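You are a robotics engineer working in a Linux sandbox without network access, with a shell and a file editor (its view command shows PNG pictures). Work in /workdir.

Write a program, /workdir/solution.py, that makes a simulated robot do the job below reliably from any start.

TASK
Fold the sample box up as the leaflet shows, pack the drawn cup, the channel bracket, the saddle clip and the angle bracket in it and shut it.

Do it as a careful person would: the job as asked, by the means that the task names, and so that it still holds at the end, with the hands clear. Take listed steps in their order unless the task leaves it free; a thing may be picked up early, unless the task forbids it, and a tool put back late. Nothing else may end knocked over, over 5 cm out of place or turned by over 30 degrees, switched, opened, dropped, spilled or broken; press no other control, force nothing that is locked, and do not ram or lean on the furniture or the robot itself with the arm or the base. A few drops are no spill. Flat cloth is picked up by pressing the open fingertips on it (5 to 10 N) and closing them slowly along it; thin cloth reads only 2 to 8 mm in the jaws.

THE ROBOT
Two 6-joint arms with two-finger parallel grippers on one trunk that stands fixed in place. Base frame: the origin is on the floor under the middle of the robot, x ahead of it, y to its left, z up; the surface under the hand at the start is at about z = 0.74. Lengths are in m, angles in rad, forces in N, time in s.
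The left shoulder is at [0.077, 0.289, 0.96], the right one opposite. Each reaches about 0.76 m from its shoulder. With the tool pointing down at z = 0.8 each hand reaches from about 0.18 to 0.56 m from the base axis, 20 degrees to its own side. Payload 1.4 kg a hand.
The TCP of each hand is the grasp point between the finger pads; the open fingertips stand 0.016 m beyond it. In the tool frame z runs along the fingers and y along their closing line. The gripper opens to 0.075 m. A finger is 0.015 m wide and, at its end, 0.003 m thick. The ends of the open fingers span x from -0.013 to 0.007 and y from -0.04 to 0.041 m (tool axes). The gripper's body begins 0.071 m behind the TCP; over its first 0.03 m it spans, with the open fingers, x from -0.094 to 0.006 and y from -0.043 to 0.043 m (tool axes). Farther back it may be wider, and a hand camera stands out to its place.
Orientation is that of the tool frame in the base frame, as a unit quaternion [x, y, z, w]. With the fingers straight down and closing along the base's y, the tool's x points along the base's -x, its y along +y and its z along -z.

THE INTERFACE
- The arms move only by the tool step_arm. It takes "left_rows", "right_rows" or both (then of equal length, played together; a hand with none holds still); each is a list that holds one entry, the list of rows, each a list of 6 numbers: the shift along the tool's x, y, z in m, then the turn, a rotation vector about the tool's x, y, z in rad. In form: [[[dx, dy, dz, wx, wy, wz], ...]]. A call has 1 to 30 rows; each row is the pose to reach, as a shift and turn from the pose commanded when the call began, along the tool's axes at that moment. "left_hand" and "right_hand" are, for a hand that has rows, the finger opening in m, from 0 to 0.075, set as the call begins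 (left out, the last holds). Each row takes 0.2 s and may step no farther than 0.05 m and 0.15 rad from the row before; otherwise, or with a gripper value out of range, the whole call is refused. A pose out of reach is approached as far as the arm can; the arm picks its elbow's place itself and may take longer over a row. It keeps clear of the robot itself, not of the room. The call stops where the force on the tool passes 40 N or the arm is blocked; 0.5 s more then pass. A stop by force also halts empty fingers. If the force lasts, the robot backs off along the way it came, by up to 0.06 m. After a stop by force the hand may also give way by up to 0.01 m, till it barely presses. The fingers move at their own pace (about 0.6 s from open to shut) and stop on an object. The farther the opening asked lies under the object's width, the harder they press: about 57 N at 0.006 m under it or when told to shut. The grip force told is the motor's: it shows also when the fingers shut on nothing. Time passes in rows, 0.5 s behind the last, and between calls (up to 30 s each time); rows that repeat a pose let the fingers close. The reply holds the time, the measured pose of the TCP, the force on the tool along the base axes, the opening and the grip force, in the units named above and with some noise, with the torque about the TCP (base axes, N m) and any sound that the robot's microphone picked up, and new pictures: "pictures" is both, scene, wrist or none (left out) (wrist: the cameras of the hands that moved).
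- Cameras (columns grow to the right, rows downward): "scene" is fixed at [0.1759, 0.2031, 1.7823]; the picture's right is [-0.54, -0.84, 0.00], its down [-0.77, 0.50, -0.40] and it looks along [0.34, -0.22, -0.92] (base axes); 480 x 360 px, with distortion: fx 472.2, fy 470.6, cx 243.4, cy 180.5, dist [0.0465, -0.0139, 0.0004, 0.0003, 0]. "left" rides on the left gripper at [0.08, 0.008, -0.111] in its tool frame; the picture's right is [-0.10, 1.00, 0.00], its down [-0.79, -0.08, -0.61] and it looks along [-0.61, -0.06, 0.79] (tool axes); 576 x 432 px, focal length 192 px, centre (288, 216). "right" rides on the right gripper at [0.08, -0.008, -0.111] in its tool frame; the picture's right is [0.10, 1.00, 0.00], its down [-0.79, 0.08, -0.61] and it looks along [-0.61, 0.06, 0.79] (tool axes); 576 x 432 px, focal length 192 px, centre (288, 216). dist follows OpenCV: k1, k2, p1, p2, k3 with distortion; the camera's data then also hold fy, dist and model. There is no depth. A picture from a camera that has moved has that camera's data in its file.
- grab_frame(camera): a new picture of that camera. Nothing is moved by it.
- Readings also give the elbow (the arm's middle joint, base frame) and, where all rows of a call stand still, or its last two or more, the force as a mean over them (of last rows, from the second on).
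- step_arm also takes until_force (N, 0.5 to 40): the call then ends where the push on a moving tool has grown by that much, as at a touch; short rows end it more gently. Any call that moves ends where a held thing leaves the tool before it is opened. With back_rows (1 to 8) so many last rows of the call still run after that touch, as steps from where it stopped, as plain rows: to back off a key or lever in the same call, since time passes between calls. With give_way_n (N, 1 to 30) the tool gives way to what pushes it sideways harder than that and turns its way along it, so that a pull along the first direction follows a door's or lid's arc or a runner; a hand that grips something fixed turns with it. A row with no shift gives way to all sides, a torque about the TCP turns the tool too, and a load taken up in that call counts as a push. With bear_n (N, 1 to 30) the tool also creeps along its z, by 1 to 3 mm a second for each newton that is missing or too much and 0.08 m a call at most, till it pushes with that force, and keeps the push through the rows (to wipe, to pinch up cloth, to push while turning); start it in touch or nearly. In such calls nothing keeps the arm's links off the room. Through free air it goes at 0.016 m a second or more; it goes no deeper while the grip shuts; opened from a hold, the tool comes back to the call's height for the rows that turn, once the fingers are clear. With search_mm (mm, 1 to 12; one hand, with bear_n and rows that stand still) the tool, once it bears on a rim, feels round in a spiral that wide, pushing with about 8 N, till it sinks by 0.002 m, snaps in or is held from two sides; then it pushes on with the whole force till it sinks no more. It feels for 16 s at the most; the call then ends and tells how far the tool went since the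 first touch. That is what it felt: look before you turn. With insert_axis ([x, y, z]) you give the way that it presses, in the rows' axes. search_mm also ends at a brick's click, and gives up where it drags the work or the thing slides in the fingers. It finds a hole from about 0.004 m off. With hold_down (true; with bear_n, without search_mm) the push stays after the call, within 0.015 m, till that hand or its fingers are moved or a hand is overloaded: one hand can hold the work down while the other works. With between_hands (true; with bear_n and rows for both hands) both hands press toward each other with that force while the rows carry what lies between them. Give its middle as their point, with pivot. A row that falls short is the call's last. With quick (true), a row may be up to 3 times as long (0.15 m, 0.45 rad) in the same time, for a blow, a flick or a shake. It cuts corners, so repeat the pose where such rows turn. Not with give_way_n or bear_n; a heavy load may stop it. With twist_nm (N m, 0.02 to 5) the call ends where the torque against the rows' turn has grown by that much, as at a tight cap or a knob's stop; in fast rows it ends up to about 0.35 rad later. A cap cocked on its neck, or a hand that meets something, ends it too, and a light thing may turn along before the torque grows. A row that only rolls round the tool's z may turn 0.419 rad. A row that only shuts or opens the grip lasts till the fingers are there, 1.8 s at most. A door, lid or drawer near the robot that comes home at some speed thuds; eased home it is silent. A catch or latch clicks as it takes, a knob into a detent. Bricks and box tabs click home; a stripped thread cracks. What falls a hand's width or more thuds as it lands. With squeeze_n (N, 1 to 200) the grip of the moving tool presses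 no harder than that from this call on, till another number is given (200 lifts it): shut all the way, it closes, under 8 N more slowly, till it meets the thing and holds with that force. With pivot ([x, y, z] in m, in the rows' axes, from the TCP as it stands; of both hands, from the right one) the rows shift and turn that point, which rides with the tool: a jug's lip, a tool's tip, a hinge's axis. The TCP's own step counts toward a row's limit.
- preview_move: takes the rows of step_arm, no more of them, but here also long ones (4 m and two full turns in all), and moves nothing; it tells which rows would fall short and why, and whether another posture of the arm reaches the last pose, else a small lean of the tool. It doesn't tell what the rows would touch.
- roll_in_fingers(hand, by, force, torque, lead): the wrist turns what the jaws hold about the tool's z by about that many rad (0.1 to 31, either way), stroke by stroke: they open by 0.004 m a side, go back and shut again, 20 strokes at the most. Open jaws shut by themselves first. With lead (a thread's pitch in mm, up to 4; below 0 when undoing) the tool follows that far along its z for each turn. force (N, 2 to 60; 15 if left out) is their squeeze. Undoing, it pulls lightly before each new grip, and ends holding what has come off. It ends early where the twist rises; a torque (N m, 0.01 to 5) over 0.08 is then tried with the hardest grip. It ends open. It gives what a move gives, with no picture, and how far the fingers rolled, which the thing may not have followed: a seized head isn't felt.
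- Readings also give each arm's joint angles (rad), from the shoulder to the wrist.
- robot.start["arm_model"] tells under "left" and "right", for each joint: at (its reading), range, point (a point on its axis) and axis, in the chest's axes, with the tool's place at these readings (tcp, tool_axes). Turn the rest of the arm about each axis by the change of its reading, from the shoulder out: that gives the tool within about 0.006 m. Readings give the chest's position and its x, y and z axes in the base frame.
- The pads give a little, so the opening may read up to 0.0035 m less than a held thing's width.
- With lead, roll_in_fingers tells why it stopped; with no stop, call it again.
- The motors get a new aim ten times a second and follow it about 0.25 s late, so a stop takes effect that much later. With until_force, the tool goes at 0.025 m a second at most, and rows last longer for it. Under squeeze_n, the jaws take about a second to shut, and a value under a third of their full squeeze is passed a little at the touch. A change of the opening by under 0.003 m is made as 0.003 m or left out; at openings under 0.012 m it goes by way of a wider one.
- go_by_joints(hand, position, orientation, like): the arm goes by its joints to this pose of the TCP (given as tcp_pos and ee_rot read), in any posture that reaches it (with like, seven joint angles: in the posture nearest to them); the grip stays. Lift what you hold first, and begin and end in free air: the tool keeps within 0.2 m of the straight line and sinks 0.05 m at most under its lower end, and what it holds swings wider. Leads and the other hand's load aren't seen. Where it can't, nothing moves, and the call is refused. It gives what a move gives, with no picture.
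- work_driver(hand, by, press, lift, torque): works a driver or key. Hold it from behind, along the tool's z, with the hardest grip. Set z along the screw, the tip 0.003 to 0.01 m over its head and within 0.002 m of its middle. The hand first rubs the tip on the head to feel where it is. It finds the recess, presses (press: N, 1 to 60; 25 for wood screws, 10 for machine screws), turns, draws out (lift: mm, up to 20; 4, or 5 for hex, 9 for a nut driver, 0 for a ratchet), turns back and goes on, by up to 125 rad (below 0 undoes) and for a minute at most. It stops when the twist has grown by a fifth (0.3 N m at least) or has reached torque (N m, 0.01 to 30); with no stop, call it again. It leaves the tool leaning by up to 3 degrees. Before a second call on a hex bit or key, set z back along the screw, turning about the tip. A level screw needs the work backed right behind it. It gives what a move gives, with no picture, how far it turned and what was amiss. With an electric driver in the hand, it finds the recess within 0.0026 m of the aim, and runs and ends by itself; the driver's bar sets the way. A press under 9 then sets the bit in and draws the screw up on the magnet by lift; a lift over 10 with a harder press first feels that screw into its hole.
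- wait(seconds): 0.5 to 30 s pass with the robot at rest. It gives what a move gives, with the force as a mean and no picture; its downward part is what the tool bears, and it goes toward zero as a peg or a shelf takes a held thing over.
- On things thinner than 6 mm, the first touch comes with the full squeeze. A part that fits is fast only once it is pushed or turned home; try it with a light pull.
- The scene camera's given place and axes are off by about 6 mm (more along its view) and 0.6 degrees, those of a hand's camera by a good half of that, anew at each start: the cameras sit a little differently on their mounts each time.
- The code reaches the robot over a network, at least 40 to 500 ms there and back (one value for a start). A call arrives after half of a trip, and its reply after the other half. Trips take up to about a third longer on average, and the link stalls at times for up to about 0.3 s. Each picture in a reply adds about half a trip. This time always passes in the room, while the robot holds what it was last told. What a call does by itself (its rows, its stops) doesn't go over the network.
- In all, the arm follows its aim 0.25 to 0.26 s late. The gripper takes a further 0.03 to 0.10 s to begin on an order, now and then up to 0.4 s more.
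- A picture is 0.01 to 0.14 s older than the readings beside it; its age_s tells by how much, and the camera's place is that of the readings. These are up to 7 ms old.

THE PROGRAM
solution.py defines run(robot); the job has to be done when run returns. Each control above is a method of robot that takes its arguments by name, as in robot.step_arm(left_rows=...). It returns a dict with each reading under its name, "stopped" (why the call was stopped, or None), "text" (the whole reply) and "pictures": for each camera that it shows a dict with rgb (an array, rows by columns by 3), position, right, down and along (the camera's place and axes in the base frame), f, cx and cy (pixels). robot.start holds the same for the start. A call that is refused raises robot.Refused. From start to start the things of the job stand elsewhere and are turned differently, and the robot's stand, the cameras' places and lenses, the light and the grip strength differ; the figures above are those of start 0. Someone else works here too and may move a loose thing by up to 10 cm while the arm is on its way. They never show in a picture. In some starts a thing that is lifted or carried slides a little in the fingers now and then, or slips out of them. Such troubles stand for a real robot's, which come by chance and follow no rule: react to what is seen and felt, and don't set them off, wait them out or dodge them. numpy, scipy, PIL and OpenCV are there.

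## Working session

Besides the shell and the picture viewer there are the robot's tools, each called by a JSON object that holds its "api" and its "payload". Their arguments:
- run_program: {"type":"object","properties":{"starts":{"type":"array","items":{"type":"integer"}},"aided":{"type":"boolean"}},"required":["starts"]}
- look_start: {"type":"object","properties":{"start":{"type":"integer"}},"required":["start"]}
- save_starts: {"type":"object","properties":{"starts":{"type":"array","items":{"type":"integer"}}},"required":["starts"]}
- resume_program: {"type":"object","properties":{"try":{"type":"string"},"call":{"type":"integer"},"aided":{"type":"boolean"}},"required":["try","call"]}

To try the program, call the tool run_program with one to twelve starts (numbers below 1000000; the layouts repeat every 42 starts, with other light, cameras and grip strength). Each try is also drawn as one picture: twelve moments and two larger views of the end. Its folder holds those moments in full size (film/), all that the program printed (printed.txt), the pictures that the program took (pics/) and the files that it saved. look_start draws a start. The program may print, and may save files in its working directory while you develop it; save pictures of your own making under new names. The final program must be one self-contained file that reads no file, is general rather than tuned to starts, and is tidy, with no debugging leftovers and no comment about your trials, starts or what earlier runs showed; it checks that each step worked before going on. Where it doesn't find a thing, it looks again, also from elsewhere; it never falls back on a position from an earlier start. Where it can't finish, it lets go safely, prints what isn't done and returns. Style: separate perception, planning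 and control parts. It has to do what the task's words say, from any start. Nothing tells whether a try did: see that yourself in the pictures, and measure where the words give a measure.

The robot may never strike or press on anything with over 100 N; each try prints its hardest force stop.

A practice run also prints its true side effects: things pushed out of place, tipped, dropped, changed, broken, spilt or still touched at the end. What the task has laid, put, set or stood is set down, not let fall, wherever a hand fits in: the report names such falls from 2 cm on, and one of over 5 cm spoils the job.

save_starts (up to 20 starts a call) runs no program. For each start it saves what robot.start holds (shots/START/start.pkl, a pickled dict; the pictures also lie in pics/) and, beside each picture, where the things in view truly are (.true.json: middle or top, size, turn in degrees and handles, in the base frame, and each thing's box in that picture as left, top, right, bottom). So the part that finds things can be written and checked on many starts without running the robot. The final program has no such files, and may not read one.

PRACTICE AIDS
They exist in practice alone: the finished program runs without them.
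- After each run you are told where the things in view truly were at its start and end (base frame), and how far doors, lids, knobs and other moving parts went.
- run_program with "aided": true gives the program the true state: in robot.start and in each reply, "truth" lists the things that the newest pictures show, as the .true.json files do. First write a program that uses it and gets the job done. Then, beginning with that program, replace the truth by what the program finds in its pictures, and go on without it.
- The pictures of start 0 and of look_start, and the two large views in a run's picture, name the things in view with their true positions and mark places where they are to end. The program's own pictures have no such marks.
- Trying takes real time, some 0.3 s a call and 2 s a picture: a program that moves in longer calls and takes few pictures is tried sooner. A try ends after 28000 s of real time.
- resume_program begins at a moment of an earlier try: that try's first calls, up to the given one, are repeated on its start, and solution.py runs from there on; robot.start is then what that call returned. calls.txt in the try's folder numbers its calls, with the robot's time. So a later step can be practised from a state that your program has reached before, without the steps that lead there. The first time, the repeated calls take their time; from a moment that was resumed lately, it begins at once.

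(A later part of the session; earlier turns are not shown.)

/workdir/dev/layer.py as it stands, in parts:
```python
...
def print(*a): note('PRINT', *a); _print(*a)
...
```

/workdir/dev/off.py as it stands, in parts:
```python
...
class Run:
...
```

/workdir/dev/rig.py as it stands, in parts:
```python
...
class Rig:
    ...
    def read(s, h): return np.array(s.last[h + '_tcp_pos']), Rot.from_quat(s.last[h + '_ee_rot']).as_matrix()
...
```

```bash
cd /workdir; cat src/s9b_job.py
```

```text
# ======================================================================================== the job

# Where a closed hand holds the box down: place, the fingers' way, the camera's side and the force, all in the box's axes.
HOLDS = {'base': ((-13, 40, 3), (0.1, -0.85, -1), (-1, 0, 0), (0, 0, -28)),
         'back of the base': ((-10, 64, 3), (0.05, -0.85, -1), (-1, 0, 0), (0, 0, -28)),
         'lid': ((-13, 150, 3), (0.27, 0.92, -1), (-1, -0.13, 0), (0, 0, -25)),
         'lid further out': ((-13, 166, 3), (0.27, 0.85, -1), (-1, -0.13, 0), (0, 0, -25)),
         'rim': ((0, -76, 54), (0.2, 0.75, -1), (-1, 0.4, 0), (0, 0, -20)),
         'rim, leaning back': ((35, -76, 55), (0.2, 1.2, -1), (-1, 0, 0), (0, 5, -20))}
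FRONT_FOLDS = {('front',): np.arange(0, 97, 6), ('rim', 'inner'): np.arange(0, 97, 6)}
LID_FOLDS = {('back',): np.arange(0, 97, 6), ('lid',): np.arange(-6, 97, 6)}


class Job:
    """The steps. Each first looks how things stand, does what is left to do, and ends only when it has seen the result."""

    def __init__(self, robot):
        self.calibration = Calibration()
        self.rig = Rig(robot, self.calibration)
        self.eyes, self.room, self.arms = Eyes(self.rig), Room(), list(self.rig.arms.values())
        self.holds = {}

    def steps(self):
        return [('find the blank and the parts', self.survey), ('make room', self.make_room),
                ('fold up the sides', self.fold_sides), ('turn in the front ears', self.fold_front_ears),
                ('roll and lock the front wall', self.fold_front), ('turn in the back ears', self.fold_back_ears),
                ('fold the wings and the flap', self.fold_lid_edges), ('raise the back wall', self.raise_back),
                ('pack the parts', self.pack), ('shut the lid', self.shut)]

    def work(self):
        steps = self.steps()
        while steps and self.attempt(*steps[0]):
            steps.pop(0)
        self.let_go()
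        print('Not done: ' + ', '.join(title for title, _ in steps) + '.' if steps else 'The box is folded, packed and shut.')

    def attempt(self, title, step):
        for _ in range(4):
            try:
                step()
                return True
            except (Trouble, self.rig.robot.Refused) as trouble:
                print(f'Trying to {title}: {trouble}')
                self.let_go()
        return False

    @property
    def box(self):
        return self.room.box

    @property
    def lid_arm(self):
        return self.rig.arms['left' if self.box.mirror > 0 else 'right']

    @property
    def front_arm(self):
        return self.lid_arm.other

    # ---- moving about

    def travel(self, arm, p, R, gap=None, point=TIP, load=None):
        if self.holds.pop(arm.hand, None):
            arm.rise(0.02)
        arm.use_point(point)
        arm.wobble = np.zeros(6)
        arm.move(*route(arm, p, R, self.room, arm.opening if gap is None else max(arm.opening, gap), load), gap=gap)
        arm.anchor()

    def rest(self, *arms):
        for arm in sorted(arms, key=lambda arm: -SIDE[arm.hand] * arm.goal[0][1]):
            p, R = rest_pose(arm.hand)
            if np.linalg.norm(arm.goal[0] - p) > 0.001:
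                self.travel(arm, p, R)

    def let_go(self):
        """Opens the fingers a little, backs both hands off the work and takes them aside."""
        self.holds.clear()
        for _ in range(3):
            try:
                for arm in sorted(self.arms, key=lambda arm: -arm.goal[0][2]):
                    arm.use_point(TIP)
                    p, R = arm.pose()
                    arm.move((p, R), gap=min(FULL_GAP, arm.opening + 0.01), squeeze_n=200, hold=2)
                    arm.move((p + np.clip(TABLE + 0.2 - p[2], 0, 0.07) * unit(UP - R[:, 2]), R), step=0.015)
                self.rest(*self.arms)
                return
            except (Stopped, self.rig.robot.Refused):
                continue

    def hold(self, arm, name):
        """Holds the box down with this arm, having taken the other one aside."""
        place, z, x, force = HOLDS[name]
        if self.holds.get(arm.hand) == name:
            return
        self.rest(arm.other)
        self.approach(arm, lambda box: (box.at(*place) + 0.04 * UP, box.tool(z, x)), gap=0.0)
        arm.move(gap=0.0, squeeze_n=200)
        press(arm, self.box.at(*place), self.box.tool(z, x), self.box.way(*force))
        self.holds[arm.hand] = name

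    # ---- looking at the box

    def look(self, arm, *searches):
        """Updates the box, and the arm's place against it, from that arm's camera; searches for it if it has been moved."""
        views = [self.eyes.view(arm.hand)]
        box = track_box(views, self.box, self.calibration, searches)
        quality, amount = box_quality(views, box)
        if quality < 0.6 or amount < 25:
            views += [self.eyes.view(camera) for camera in ('scene', arm.other.hand) if camera not in self.holds]
            moved = search_box(views, box, 0.14, box.yaw + rad(np.arange(-45, 46, 3)))
            box = max((track_box(views, guess, self.calibration, searches) for guess in (self.box, moved)), key=lambda guess: box_score(views, guess))
            box = track_box(views, box, self.calibration, searches)
            if max(box_quality(seen, box)[0] for seen in (views, views[:1])) < 0.45:
                raise Trouble('the box does not look as it should')
        self.room.move_box(box)
        arm.wobble = views[0].wobble

    def approach(self, arm, pose_for, *searches, gap=None, point=TIP):
        """Goes to a pose that depends on the box and looks from there; follows if the box is elsewhere."""
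        for _ in range(3):
            before = self.box
            self.travel(arm, *pose_for(before), gap, point)
            self.look(arm, *searches)
            if np.linalg.norm(self.box.middle - before.middle) < 0.015:
                return
            if self.holds:
                raise Trouble('the box has slipped')
        raise Trouble('the box does not stay in its place')

    def survey(self):
        """Finds the blank, calibrates arms and cameras on it, and maps the table and the parts."""
        self.rest(*self.arms)
        self.calibration.values[:] = 0
        views = [self.eyes.view(camera) for camera in ('scene', *SIDE)]
        box = search_box(views, Box((0.42, 0), 0, 1), 0.3, rad(np.arange(-180, 180, 5)))
        if np.cos(box.yaw) < 0:
            box = Box(box.middle, wrap(box.yaw + np.pi), -1)
        kept = []
        for arm in self.arms:
            for p, R in survey_poses(arm.hand, box):
                if arm.slack(p, R) > -0.1:
                    self.travel(arm, p, R)
                    views.append(self.eyes.view(arm.hand))
                    if register(views[-1], box, self.calibration):
                        kept.append(views[-1])
                        box = fit_box(kept, box, self.calibration, (3, 3), shift=0.03, wobble=0.002, calibrate=True)
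            self.rest(arm)
        views.append(self.eyes.view('scene'))
        kept += [view for view in (views[0], views[-1]) if register(view, box, self.calibration)]
        if min(sum(view.camera == hand for view in kept) for hand in SIDE) < 5:
            raise Trouble('the blank is not seen well enough')
        box = fit_box(kept, box, self.calibration, (3, 3, 3), shift=0.03, wobble=0.002, calibrate=True)
        if max(abs(view.wobble).max() for view in kept) > 0.012:
            raise Trouble('the blank has moved while it was measured')
        for view in views:
            self.calibration.place(view)
        table = Table(views, box)
        self.room.table, self.room.box = table, box
        self.room.parts = find_parts(views, SHAPES, likely_places(views, table))

    def bring_box(self, work):
        """Takes the box to the station for a stage of the work, unless it is there: by a wall if one stands."""
        arm = self.front_arm
        for _ in range(10):
            goal = station(self.box, self.room.table, work)
            if np.linalg.norm(goal.middle - self.box.middle) < 0.009 and abs(self.box.yaw) < rad(3):
                return
            wall = next((name for name in ('front', 'far side') if self.box.folds[name] > 75), None)
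            if wall:
                self.rest(arm.other)
                self.approach(arm, lambda box: wall_pose(box, wall, 60), gap=0.035)
                slide(arm, self.box, wall, goal)
                self.room.move_box(self.box.towards(goal, 1))
            else:
                strokes, after = plan_drag(arm, self.lid_arm, self.room, goal)
                for dragger, (start, _, R) in strokes.items():
                    self.travel(dragger, start + 0.03 * UP, R, 0.0)
                drag(self.rig, strokes)
                self.room.move_box(after)
            self.look(arm)
        raise Trouble('the box does not come to its place')

    # ---- parts

    def note_parts(self, views, near=None):
        """Updates the parts that the views show, near a place or anywhere. Gives their names."""
        places = [self.room.on_floor(place) for place in likely_places(views, self.room.table, near, 0.13)]
        known = self.room.parts
        names = [name for name in SHAPES if near is None or name not in known or np.linalg.norm(known[name].middle - near) < 0.2]
        found = find_parts(views, names, places, 0.45)
        known.update(found)
        return set(found)

    def search_parts(self):
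        """Looks over the whole table for parts."""
        views = []
        for arm in self.arms:
            self.rest(arm.other)
            for x, y in ((0.35, 0.45), (0.6, 0.45), (0.6, 0.2), (0.38, 0.12)):
                self.travel(arm, *next(viewpoints(arm.hand, np.array([x, y * SIDE[arm.hand], TABLE]))))
                views.append(self.eyes.view(arm.hand))
        self.rest(*self.arms)
        self.note_parts(views + [self.eyes.view('scene')])

    def locate(self, name):
        """Makes sure where a part is by a close look; searches the table if it is not about where it was."""
        for _ in range(3):
            if name in self.room.parts:
                place = self.room.parts[name].middle
                arm = min(self.arms, key=lambda arm: np.linalg.norm(place - shoulder(arm.hand)))
                self.rest(arm.other)
                for p, R in viewpoints(arm.hand, place):
                    self.travel(arm, p, R)
                    if name in self.note_parts([self.eyes.view(arm.hand)], place):
                        return
                del self.room.parts[name]
            self.search_parts()
        raise Trouble(f'the {name} is not to be found')

    def work_area(self):
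        return swept_area(self.box, [station(self.box, self.room.table, work) for work in STATIONS])

    def park_places(self, name):
        area = self.work_area()
        return lambda arm: parking_places(arm, self.room.parts[name], self.room, area)

    def carry(self, name, places_for):
        """Takes a part to one of some places. Tells whether there was a way; the room then has the part where it was last seen."""
        for _ in range(5):
            plan = plan_carry(self.room.parts[name], self.arms, self.room, places_for)
            if plan is None:
                return False
            grip, target = plan
            arm, (p, R) = grip.arm, grip.pose(grip.part, 0.035)
            if np.linalg.norm(arm.goal[0] - p) < 0.02 and np.linalg.norm(turn_between(arm.goal[1], R)) < 0.35 and _ > 0:
                break
            self.rest(arm.other)
            self.travel(arm, p, R, grip.gap)
            if name not in self.note_parts([self.eyes.view(arm.hand)], grip.part.middle):
                self.locate(name)
        if not take(grip):
            self.locate(name)
            return True
        del self.room.parts[name]
        try:
            self.travel(arm, *grip.pose(target, 0.02), load=grip.load())
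            set_down(grip, target)
        except Stopped:
            self.room.parts[name] = Part(name, self.room.on_floor(arm.pose()[0]), 0)
            raise
        self.room.parts[name] = target
        self.travel(arm, *grip.pose(target, 0.07))
        if name not in self.note_parts([self.eyes.view(arm.hand)], target.middle):
            self.locate(name)
        return True

    def in_the_way(self, part):
        """Whether a part lies where the box has to go, or too far off to be taken from above."""
        far = min(np.linalg.norm((part.middle - shoulder(hand))[:2]) for hand in SIDE) > 0.48
        return far or np.linalg.norm(self.work_area() - part.middle[:2], axis=1).min() < 0.052

    def make_room(self):
        for name in SHAPES:
            if name not in self.room.parts or self.room.parts[name].match < 0.55:
                self.locate(name)
        for _ in range(12):
            waiting = sorted(filter(self.in_the_way, self.room.parts.values()), key=lambda part: part.middle[0])
            if not waiting:
                return
            if not any(self.carry(part.name, self.park_places(part.name)) for part in waiting):
                break
        raise Trouble('a part cannot be moved aside')

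    def pack(self):
        self.rest(*self.arms)
        for name in sorted(SHAPES, key=lambda name: name not in self.room.parts):
            for _ in range(6):
                if name not in self.room.parts:
                    self.locate(name)
                if well_packed(self.box, self.room.parts[name]):
                    break
                if not (self.carry(name, lambda arm: packing_places(arm, self.room.parts[name], self.room)) or self.carry(name, self.park_places(name))):
                    raise Trouble(f'there is no grip on the {name}')
            else:
                raise Trouble(f'the {name} does not get into the box')

    # ---- folds

    def expect(self, folds):
        self.room.box = self.box.changed(folds=folds)

    def look_at_panel(self, arm, name):
        """Gives the fold of a side, a wing or the flap. A low one shows best from within, a standing one from above."""
        low = self.box.folds[name] < 40
        ears = [{(panel.name,): np.arange(-60, 100, 4)} for panel in PANELS if panel.parent == name and not low]
        self.approach(arm, lambda box: (Crease(box, name).at(-30 if low else 20, 0, 75), Crease(box, name).tool(0)),
                      {(name,): np.arange(0, 45 if low else 125, 4)}, *ears, gap=0.06)
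        return self.box.folds[name]

    def start_panel(self, arm, name, behind):
        if self.box.folds[name] < 40 and self.look_at_panel(arm, name) < 8:
            self.expect({name: 12})
            loosen(arm, Crease(self.box, name), (16, 24), behind)

    def fold_up(self, arm, name, enough, top):
        """Pushes a started panel over until it stays at about the given fold at least."""
        for pushes in range(4):
            angle = self.look_at_panel(arm, name)
            if angle >= enough - 3 * max(pushes - 1, 0):
                return
            if pushes and angle < 8:
                break
            top = min(top + (angle > 50) * (3 + enough - angle), 170)
            self.expect({name: enough + 5})
            push_over(arm, Crease(self.box, name), max(angle, 12), top)
        raise Trouble(f'the {name} does not stay up')

    def fold_sides(self):
        for name, work, top in (('far side', 'far side', 151), ('near side', 'walls', 145)):
            if self.box.folds[name] < 76:
                self.bring_box(work)
                self.hold(self.lid_arm, 'back of the base')
                self.start_panel(self.front_arm, name, 16)
                self.fold_up(self.front_arm, name, 80, top)

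    def fold_ear(self, arm, name):
        side = name.split()[0] + ' side'
        for _ in range(4):
            self.approach(arm, lambda box: ear_pose(box, name, 45, height=55, turn=ear_range(arm, box.changed(folds={name: 0}), name)[0] + 30),
                          {(side,): np.arange(66, 110, 4)}, {(name,): np.arange(-60, 125, 3)}, gap=0.04)
            if self.box.folds[name] > 72:
                return
            box = self.box
            self.expect({name: 88})
            turn_ear(arm, box, name)
        raise Trouble(f'the {name} does not stay in')

    def fold_front_ears(self):
        self.bring_box('walls')
        self.hold(self.lid_arm, 'back of the base')
        for end in ENDS:
            self.fold_ear(self.front_arm, end + ' front ear')

    def fold_front(self):
        arm, clicks, pressed = self.front_arm, self.rig.clicks, 0
        self.bring_box('walls')
        self.hold(self.lid_arm, 'base')
        for _ in range(9):
            self.approach(arm, lambda box: (box.at(-8, -135 + 0.5 * box.folds['front'], 75 + 0.4 * box.folds['front']), Crease(box, 'front').tool(0)), FRONT_FOLDS)
            box = self.box
            wall, bend = box.folds['front'], box.folds['rim'] + box.folds['inner']
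            if wall > 78 and bend > 150:
                self.expect({'front': 90, 'rim': 90, 'inner': 90})
                if self.rig.clicks > clicks + 1 or pressed > 1:
                    return
                press_rim(arm, box)
                pressed += 1
            elif wall > 35 and bend > 35:
                self.expect({'front': 89, 'rim': 88, 'inner': 88})
                roll_over(arm, box)
            elif wall + bend > 22 and wall > 7:
                self.expect({'front': 52, 'rim': 30, 'inner': 20})
                FrontLift(arm, box, 0.032).crease_rim()
            else:
                if 2 * wall + bend < 10:
                    loosen(arm, Crease(box, 'inner'), (22, 31), 15)
                    box = box.changed(folds={'front': 0, 'rim': 3, 'inner': 9})
                self.expect({'front': 15, 'rim': 8, 'inner': 12})
                FrontLift(arm, box, 0.014).begin()
        raise Trouble('the front wall does not lock')

    def fold_back_ears(self):
        self.bring_box('back ears')
        self.hold(self.front_arm, 'rim')
        for end in ENDS:
            self.fold_ear(self.lid_arm, end + ' back ear')

    def fold_lid_edges(self):
        self.bring_box('lid')
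        self.rest(self.front_arm)
        for name in ('far wing', 'flap', 'near wing'):
            self.start_panel(self.lid_arm, name, 18)
        for name, holder, enough, top in (('near wing', 'lid', 93, 164), ('far wing', 'lid', 93, 164), ('flap', 'lid further out', 58, 113)):
            self.hold(self.front_arm, holder)
            self.fold_up(self.lid_arm, name, enough, top)

    def sweep_lid(self, last):
        """Raises the lid, first by its wing if it lies too low for a finger, and leaves the hand bearing on it."""
        arm = self.lid_arm
        for _ in range(3):
            self.approach(arm, lambda box: wing_pose(box, lid_slope(box), 85), LID_FOLDS, gap=0.035)
            if lid_slope(self.box) > 17:
                p, R = sweep_pose(self.box, *sweep_folds(self.box, last)[0])
                self.travel(arm, p + self.box.way(0, 0.018, 0.06), R, 0.07, Crease(self.box, 'back').fingertip(0.07, outer=True))
                sweep(arm, self.box, last)
                return
            lift_by_wing(arm, self.box)
            self.expect({'back': 25, 'lid': 8})
        raise Trouble('the lid does not come up')

    def raise_back(self):
        self.bring_box('shut')
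        self.hold(self.front_arm, 'rim, leaning back')
        self.sweep_lid(20)
        self.rig.wait(6)
        ease_back(self.lid_arm, self.box, 20)
        self.look(self.lid_arm, LID_FOLDS)
        if self.box.folds['back'] < 20:
            raise Trouble('the back wall does not stay raised')

    def shut(self):
        arm, backing = self.front_arm, self.lid_arm
        self.hold(arm, 'rim, leaning back')
        self.sweep_lid(46)
        self.expect({'back': 88, 'lid': 46})
        self.look(backing, {('back',): np.arange(76, 95, 3), ('lid',): np.arange(30, 66, 3)})
        straddle(backing, self.box)
        self.expect({'back': 90, 'lid': 55})
        point = Crease(self.box, 'back').fingertip(0.06, outer=True)
        self.holds.clear()
        arm.rise(0.02)
        self.approach(arm, lambda box: tuck_pose(box, 52, 138, 0, height=45)[:2], {('lid',): np.arange(36, 76, 3)}, gap=0.06, point=point)
        tuck_in(arm, backing, self.box)
        self.expect({'back': 90, 'lid': 90, 'flap': 88, 'near wing': 92, 'far wing': 92})
        self.rest(backing)
        self.rig.wait(10)
        self.approach(arm, lambda box: (box.at(-60, -150, 130), box.tool((0, 0, -1), (-1, -0.6, 0))), LID_FOLDS)
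        if min(self.box.folds['back'], self.box.folds['lid']) < 85:
            raise Trouble('the lid has not stayed shut')


def run(robot):
    Job(robot).work()
```

```bash
cd /workdir; cat dev/layer.py dev/off.py; cat tmp/lg.py; cat tmp/v1.py
```

```text
# ---------------------------------------------------------------- development layer
import pickle, base64, traceback, time, zlib
np.set_printoptions(precision=3, suppress=True, linewidth=200)
TRUTH, DUMP, NOTES, LOG, COUNT = {}, {}, [], [], {'scene': 0, 'left': 0, 'right': 0}
RESUME = None; STEP = [0]; CLOCK = [0]; CALL0 = [0]; STOP_AT = None; JOB = [None]
def note(*a):
    NOTES.append(f"[{len(LOG) + CALL0[0]} t{CLOCK[0]:.0f}] " + ' '.join(f'{x:.3g}' if isinstance(x, float) else str(x) for x in a))
_print = print
def print(*a): note('PRINT', *a); _print(*a)
def absorb(r):
    CLOCK[0] = r.get('clock', CLOCK[0])
    for t in r.get('truth') or []: TRUTH[t['name']] = dict(t, call=len(LOG))
class Recorder:
    def __init__(s, robot): s._r = robot; s.start = robot.start; s.Refused = robot.Refused; absorb(robot.start)
    def __getattr__(s, name):
        f = getattr(s._r, name)
        def call(**kw):
            try: r = f(**kw)
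            except s.Refused as e: note('REFUSED', name, str(e)[:200]); raise
            small = {k: v for k, v in r.items() if k != 'pictures'}
            small['pictures'] = {c: {k: v for k, v in p.items() if k != 'rgb'} for c, p in (r.get('pictures') or {}).items()}
            for c in small['pictures']: COUNT[c] += 1; small['pictures'][c]['index'] = COUNT[c]
            if JOB[0]: small['arms'] = {a.hand: (a.goal, a.point, a.joint_error(a.joints)) for a in JOB[0].arms}
            LOG.append((name, kw, small)); absorb(r)
            for l in r['text'].split('\n'):
                if l != 'taken' and (not l.startswith(('left', 'right', 'chest', 'clock', 'stops so', 'truth')) or 'reach' in l or 'short' in l): note('   >', l[:170])
            return r
        return call
_view = Eyes.view
def view(self, camera):
    v = _view(self, camera); v.index = COUNT[camera]; DUMP.setdefault('views', {})[camera, v.index] = (len(LOG), v.joints, self.tints[camera], {h: (a.balls().astype('f4')) for h, a in self.rig.arms.items()}, v.drift); SEEN.append((camera, v.index)); return v
Eyes.view = view; SEEN = []
def plain(o):
    if isinstance(o, dict): return {k: plain(v) for k, v in o.items() if k not in ('frames', 'shape', 'rig')}
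    if isinstance(o, (list, tuple)): return type(o)(plain(v) for v in o)
    if hasattr(o, '__dict__'): return {'__class__': type(o).__name__, **plain(o.__dict__)}
    return o
def true_name(n, mirror):
    n = {'front': 'front wall', 'rim': 'wall top', 'inner': 'inner wall', 'back': 'back wall', 'flap': 'lid flap'}.get(n, n).replace('wing', 'lid wing')
    return 'sample box ' + n.replace('near', 'left' if mirror > 0 else 'right').replace('far', 'right' if mirror > 0 else 'left')
def true_pose():
    T = TRUTH.get('sample box')
    return (np.array(T['centre']), wrap(rad(T['yaw']), np.pi), T['tilt']) if T else None
def gauge():
    return DUMP.get('gauge')
def from_truth(p):
    c, yaw, g = gauge(); return g + rz(yaw) @ ((np.array(p) - c) * [1, 1, 0])
TOLD = {}
_look = Job.look
def look(self, arm, *searches):
    n0 = len(SEEN); before = self.box; t0 = time.process_time(); QUAL.clear()
    try: _look(self, arm, *searches)
    finally:
        b = self.box; loose = {n for r in searches for ns in r for n in ns}; out = []
        for n, a in b.folds.items():
            t = TRUTH.get(true_name(n, b.mirror), {}); tv = t.get('now') if t.get('call', -99) >= len(LOG) - 3 else None
            if n in loose or abs(a - TOLD.get(n, 0)) > 4 or (tv is not None and abs(tv - a) > 5):
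                out.append(''.join(w[0] for w in n.split()) + (n[1] if ' ' not in n else '') + f'={a:.0f}' + (f'({tv:.0f})' if tv is not None else '')); TOLD[n] = a
        e = ''
        if true_pose() and gauge():
            p, yaw, tilt = true_pose(); d = (b.middle - from_truth(p)) * 1000; e = f"err {d[0]:.0f},{d[1]:.0f},{np.degrees(wrap(b.yaw - yaw - gauge()[1], np.pi)):.0f}" + (f' TILT{tilt}' if tilt else '')
        note('look', ','.join(f'{c[0]}{i}' for c, i in SEEN[n0:]), 'q' + '/'.join(f'{q:.2f}:{a:.0f}' for q, a in QUAL), f'at {b.middle[0] * 1000:.0f},{b.middle[1] * 1000:.0f},{np.degrees(b.yaw):.0f}', e, f'w{abs(arm.wobble).max() * 1000:.0f}', *out)
        DUMP.setdefault('looks', []).append((len(LOG), SEEN[n0:], plain(before), searches, plain(b)))
        DUMP.setdefault('moments', {})[len(LOG) + CALL0[0]] = (STEP[0], state(self))
Job.look = look; QUAL = []
_bq = box_quality
def box_quality(*a): r = _bq(*a); QUAL.append(r); return r
_np = Job.note_parts
def note_parts(self, views, near=None):
    r = _np(self, views, near); note('parts', ','.join(f'{v.camera[0]}{v.index}' for v in views), *[part_note(self.room.parts[n]) for n in r])
    if STEP[0]: DUMP.setdefault('moments', {})[len(LOG) + CALL0[0]] = (STEP[0], state(self))
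    DUMP.setdefault('partlooks', []).append((len(LOG), [(v.camera, v.index) for v in views], near, plain(self.box))); return r
Job.note_parts = note_parts
def part_note(P):
    t = TRUTH.get(P.name); s = f"{P.name[:3]} {P.match:.2f} {P.middle[0] * 1000:.0f},{P.middle[1] * 1000:.0f}"
    if t and gauge(): s += f" ({np.linalg.norm((P.middle - from_truth(t['centre']))[:2]) * 1000:.0f}mm {np.degrees(wrap(P.yaw - rad(t['yaw']) - gauge()[1], P.shape.period)):.0f}d" + (f" TILT{t['tilt']}" if t.get('tilt') else '') + ')'
    return s
_survey = Job.survey
def survey(self):
    _survey(self); b = self.box
    if true_pose(): p, yaw, _ = true_pose(); DUMP['gauge'] = (p, wrap(b.yaw - yaw, np.pi), b.middle)
    DUMP['cal'] = self.calibration.values.copy(); DUMP['table'] = plain(self.room.table); DUMP['box0'] = plain(b)
    note('survey', 'mirror', b.mirror, f'at {b.middle[0] * 1000:.0f},{b.middle[1] * 1000:.0f},{np.degrees(b.yaw):.0f}', 'edge', self.room.table.limits[0], 'leaflet', self.room.table.tall[:, 0].min(), *[part_note(P) for P in self.room.parts.values()])
Job.survey = survey
def traced(name, obj=None):
    f = getattr(obj, name) if obj else globals()[name]
    def g(*a, **k):
        note(name, *[round(x) if isinstance(x, float) else x for x in a if isinstance(x, (int, float, str))], *[f"{x.arm.hand[0]} {x.part.name[:3]} w{x.width * 1000:.0f} tilt{np.degrees(np.arccos(-x.axes[2, 2])):.0f}" for x in a if isinstance(x, Grip)])
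        r = f(*a, **k)
        if name == 'stroke': NOTES[-1] += f' -> {r}'
        if name == 'take': note('   took', r, round(a[0].arm.opening * 1000, 1))
        return r
    setattr(obj, name, g) if obj else globals().__setitem__(name, g)
for n in 'drag slide stroke push_over turn_ear roll_over press_rim lift_by_wing sweep ease_back straddle tuck_in take set_down'.split(): traced(n)
traced('begin', FrontLift); traced('crease_rim', FrontLift); traced('let_go', Job); traced('locate', Job); traced('search_parts', Job)
def state(job):
    return dict(cal=job.calibration.values.copy(), arms={a.hand: plain(a.__dict__) for a in job.arms}, reading={k: v for k, v in job.rig.reading.items() if k not in ('pictures', 'truth')}, clicks=job.rig.clicks,
                tints=dict(job.eyes.tints), room=plain(job.room), holds=dict(job.holds), gauge=gauge())
def restore(job, st):
    job.calibration.values[:] = st['cal']; job.rig.reading = dict(st['reading']); job.rig.clicks = st['clicks']; job.eyes.tints = st['tints']; job.eyes.samples = {}; job.holds = st['holds']; DUMP['gauge'] = st['gauge']
    for a in job.arms: a.__dict__.update(st['arms'][a.hand])
    r = st['room']; b = r['box']; job.room.box = Box(b['middle'], b['yaw'], b['mirror'], b['folds']); t = Table.__new__(Table); t.__dict__.update({k: v for k, v in r['table'].items() if k != '__class__'}); job.room.table = t
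    job.room.parts = {n: Part(n, p['middle'], p['yaw'], p['match']) for n, p in r['parts'].items()}
    DUMP['cal'] = st['cal']; DUMP['table'] = r['table']
TRIES = {}; MAX_TRIES = 2
class Enough(BaseException): pass
_attempt = Job.attempt
def attempt(self, title, step):
    k = [t for t, _ in self.steps()].index(title)
    if RESUME and k < RESUME[0]: return True
    DUMP.setdefault('states', {})[k] = (len(LOG) + CALL0[0], state(self))
    if k == STOP_AT: raise Enough
    note(f'=== {k}', title); STEP[0] = k
    def counted():
        TRIES[k] = TRIES.get(k, 0) + 1
        if TRIES[k] > MAX_TRIES: raise Enough
        step()
    return _attempt(self, title, counted)
Job.attempt = attempt
def run(robot):
    global RESUME
    t0 = time.process_time()
    try:
        rec = Recorder(robot)
        if RESUME:
            RESUME = pickle.loads(zlib.decompress(base64.b64decode(RESUME))); CALL0[0] = RESUME[1]; rec.start = {**RESUME[2]['reading'], 'pictures': {}}
        job = JOB[0] = Job(rec)
        if RESUME: restore(job, RESUME[2])
        job.work()
    except Enough: pass
    except Exception: note(traceback.format_exc()); _print(traceback.format_exc()[-300:])
    finally:
        note('cpu', round(time.process_time() - t0))
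        open('notes.txt', 'w').write('\n'.join(NOTES) + '\n'); pickle.dump((LOG, plain(DUMP)), open('log.pkl', 'wb'))
import glob,pickle,time,os,sys
for f in sorted(glob.glob('/workdir/src/s[0-8]*.py')): exec(open(f).read())
np.set_printoptions(precision=2,suppress=True,linewidth=190)
class Run:
    def __init__(s,name):
        s.dir=sorted(glob.glob(f'/workdir/runs/{name}*'))[-1]; s.log,s.dump=pickle.load(open(s.dir+'/log.pkl','rb'))
        s.files={c:sorted(glob.glob(f'{s.dir}/pics/*_{c}.png'),key=lambda f:int(os.path.basename(f).split('_')[0])) for c in ('scene','left','right')}
        s.first={c:len(f)-sum(k[0]==c for k in s.dump.get('views',{})) for c,f in s.files.items()}
    def truth(s,n=None):
        T={}
        for _,_,r in s.log[:n]:
            for t in r.get('truth') or []: T[t['name']]=t
        return T
    def view(s,cam,i,cal=None):
        n,q,tint,balls,*dr=s.dump['views'][cam,i]; shot=dict(s.log[n-1][2]['pictures'][cam]); shot['rgb']=cv2.imread(s.files[cam][i-1+s.first[cam]])[...,::-1].copy()
        v=View(cam,shot,tint,q,dr[0] if dr else np.zeros(6)); v.index=i; v.n=n
        if cal: cal.place(v)
        v.mask(np.vstack([b[:-6 if h==cam else None] for h,b in balls.items()])); return v
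def mkbox(d): return Box(d['middle'],d['yaw'],d['mirror'],d['folds'])
def mkcal(d): c=Calibration(); c.values=d['values'].copy(); return c
def tile(ims,n,path='/workdir/tmp/a.png'):
    h=max(i.shape[0] for i in ims);w=max(i.shape[1] for i in ims)
    W=np.zeros((h*((len(ims)+n-1)//n),w*n,3),np.uint8)
    for k,i in enumerate(ims): W[h*(k//n):h*(k//n)+i.shape[0],w*(k%n):w*(k%n)+i.shape[1]]=i
    cv2.imwrite(path,W[...,::-1])
def overlay(v,box,sc=1.5):
    im=cv2.resize(v.rgb,None,fx=sc,fy=sc,interpolation=cv2.INTER_CUBIC); im=(im*(0.6+0.4*cv2.resize(v.free,im.shape[1::-1]))[...,None]).astype('uint8'); e=BoxEdges(v,box,4)
    for (x,y),a,w in zip((e.pixel+.5)*sc,e.agreement(1.8),e.weight):
        if w>0: cv2.circle(im,(int(x),int(y)),1,(0,255,0) if a>0.5 else (255,0,0),-1)
    return im
import sys
exec(open('/workdir/dev/off.py').read())
r=Run(sys.argv[1]); notes=open(r.dir+'/notes.txt').read().split('\n'); c0=int(notes[0][1:].split()[0]) if 'survey' not in notes[0] and 'find the' not in notes[0] else 0
hand={'r':'right','l':'left'}[sys.argv[2]]; a,b=int(sys.argv[3]),int(sys.argv[4]); names=[{'fw':'front wall','wt':'wall top','iw':'inner wall','ls':'left side','rs':'right side','lfe':'left front ear','rfe':'right front ear','lbe':'left back ear','rbe':'right back ear','bw':'back wall','fl':'lid flap','lw':'left lid wing','rw':'right lid wing'}.get(n,n) for n in sys.argv[5:]]
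lk=[l for l in r.dump['looks'] if l[0]+c0<=a]; box=mkbox(lk[-1][4]); T={}
for i,(n,kw,rep) in enumerate(r.log):
    for t in rep.get('truth') or []: T[t['name']]=t
    if not a<=i+c0+1<=b or hand+'_joint angles' not in rep: continue
    P={}
    for h in SIDE:
        goal,point,err=rep['arms'][h]; q=np.delete(rep[h+'_joint angles'],2); P[h]=Posture(h,q+err)
    goal,point,err=rep['arms'][hand]; p=P[hand].p+P[hand].R@point
    gap=balls_apart(*[P[h].balls(rep[h+'_finger_gap']) for h in SIDE])
    I=lambda v: ','.join(str(int(round(x))) for x in v)
    print(i+c0+1,n[:1]+str(len(kw.get(hand+'_rows',[[]])[0])),'G',I(box.local(goal[0])),'at',I(box.local(p)),'F',I(goal[2]@box.axes),'ft',I(np.array(rep[hand+'_ft_force'])@box.axes),'g%.0f'%(rep[hand+'_finger_gap']*1000),*(['rot',I(np.degrees(turn_between(goal[1],P[hand].R))),'ap%.0f'%(gap*1000),'sl%.2f'%joints_for(hand,P[hand].p,P[hand].R)[1]] if os.environ.get('X') else []),rep.get('stopped') and 'STOP' or '|',I([T['sample box '+n]['now'] for n in names]))
import sys
exec(open('/workdir/dev/off.py').read())
r=Run(sys.argv[1]); cal=Calibration(); cal.values[:]=r.dump['cal']; ims=[]
for tag in sys.argv[2:]:
    cam={'r':'right','l':'left','s':'scene'}[tag[0]]; i=int(tag[1:])
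    n,seen,before,searches,after=next(l for l in r.dump['looks'] if (cam,i) in [tuple(x) for x in l[1]])
    v=r.view(cam,i,cal); b=mkbox(after); fit_box([v],b,cal,(4,3),shift=1e-4,wobble=0.004); ims.append(overlay(v,b,1.3 if cam!='scene' else 1.56))
tile(ims,2)
```

```bash
cd /workdir; ls runs | tail -12; python3 - <<'P'
exec(open('/workdir/dev/off.py').read())
for name in ('056_start0','056_start8'):
    r=Run(name)
    for i,(n,kw,rep) in enumerate(r.log):
        if rep.get('stopped'):
            print(name,i+1,n,{k:(v if 'rows' not in k else len(v[0])) for k,v in kw.items()}); print('\n'.join(l[:200] for l in rep['text'].split('\n') if not l.startswith(('truth','chest'))and 'joint' not in l and 'elbow' not in l)[:900]); print([k for k in rep]); break
P
```

```text
050_start40
051_start40
052_start40
053_start40
054_start40
055_start40
056_start0
056_start13
056_start21
056_start26
056_start40
056_start8
056_start0 427 step_arm {'right_hand': 0.026, 'right_rows': 3}
clock: 787.4
left_tcp_pos: [0.3683, -0.0095, 0.7593]
left_ee_rot: [-0.01, 0.932, -0.361, 0.026]
left_ft_force: [-0.1, -0.3, 1.4]
left_mean force: [-0.04, -0.53, 25.97]
left_torque: [-0.03, 0.0, -0.02]
left_finger_gap: 0.0
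left_grasp_force: 43.6
right_tcp_pos: [0.3831, -0.1233, 0.7804]
right_ee_rot: [-0.013, 1.0, -0.019, 0.002]
right_ft_force: [0.6, 0.0, 0.4]
right_mean force: [2.36, 1.71, 4.14]
right_torque: [0.05, 0.01, -0.02]
right_finger_gap: 0.0263
right_grasp_force: 3.0
stopped in row 3 (right hand): the held thing left the tool; the commanded pose is now the measured one
['stopped', 'text', 'clock', 'left_tcp_pos', 'left_ee_rot', 'left_ft_force', 'left_mean force', 'left_torque', 'left_finger_gap', 'left_grasp_force', 'left_joint angles', 'left_elbow', 'right_tcp_pos', 'right_ee_rot', 'right_ft_force', 'right_mean force', 'right_torque', 'right_finger_gap', 'right_grasp_force', 'right_joint angles', 'right_elbow', "right joints allow a turn about the tool's z of", 'chest position', 'chest axes', 'stopped in row 3 (right hand)', 'truth', 'pictures', 'arms']
056_start8 193 step_arm {'left_rows': 18}
clock: 407.2
left_tcp_pos: [0.4843, 0.101, 0.7725]
left_ee_rot: [0.703, 0.663, 0.094, 0.24]
left_ft_force: [-0.5, 1.3, 1.9]
left_mean force: [4.72, -0.75, 15.71]
left_torque: [0.02, -0.07, -0.05]
left_finger_gap: 0.0418
left_grasp_force: 0.1
right_tcp_pos: [0.3656, -0.0238, 0.7601]
right_ee_rot: [0.031, 0.929, 0.368, -0.019]
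right_ft_force: [0.2, 0.3, 1.0]
right_mean force: [-0.68, -0.01, 28.28]
right_torque: [0.04, -0.01, -0.03]
right_finger_gap: 0.0
right_grasp_force: 0.1
stops so far: 1
stopped in row 18 (left hand): the arm was blocked (hand on something outside); the commanded pose is now the measured one
['stopped', 'text', 'clock', 'left_tcp_pos', 'left_ee_rot', 'left_ft_force', 'left_mean force', 'left_torque', 'left_finger_gap', 'left_grasp_force', 'left_joint angles', 'left_elbow', 'right_tcp_pos', 'right_ee_rot', 'right_ft_force', 'right_mean force', 'right_torque', 'right_finger_gap', 'right_grasp_force', 'right_joint angles', 'right_elbow', "left joints allow a turn about the tool's z of", 'chest position', 'chest axes', 'stops so far', 'stopped in row 18 (left hand)', 'truth', 'pictures', 'arms']
```

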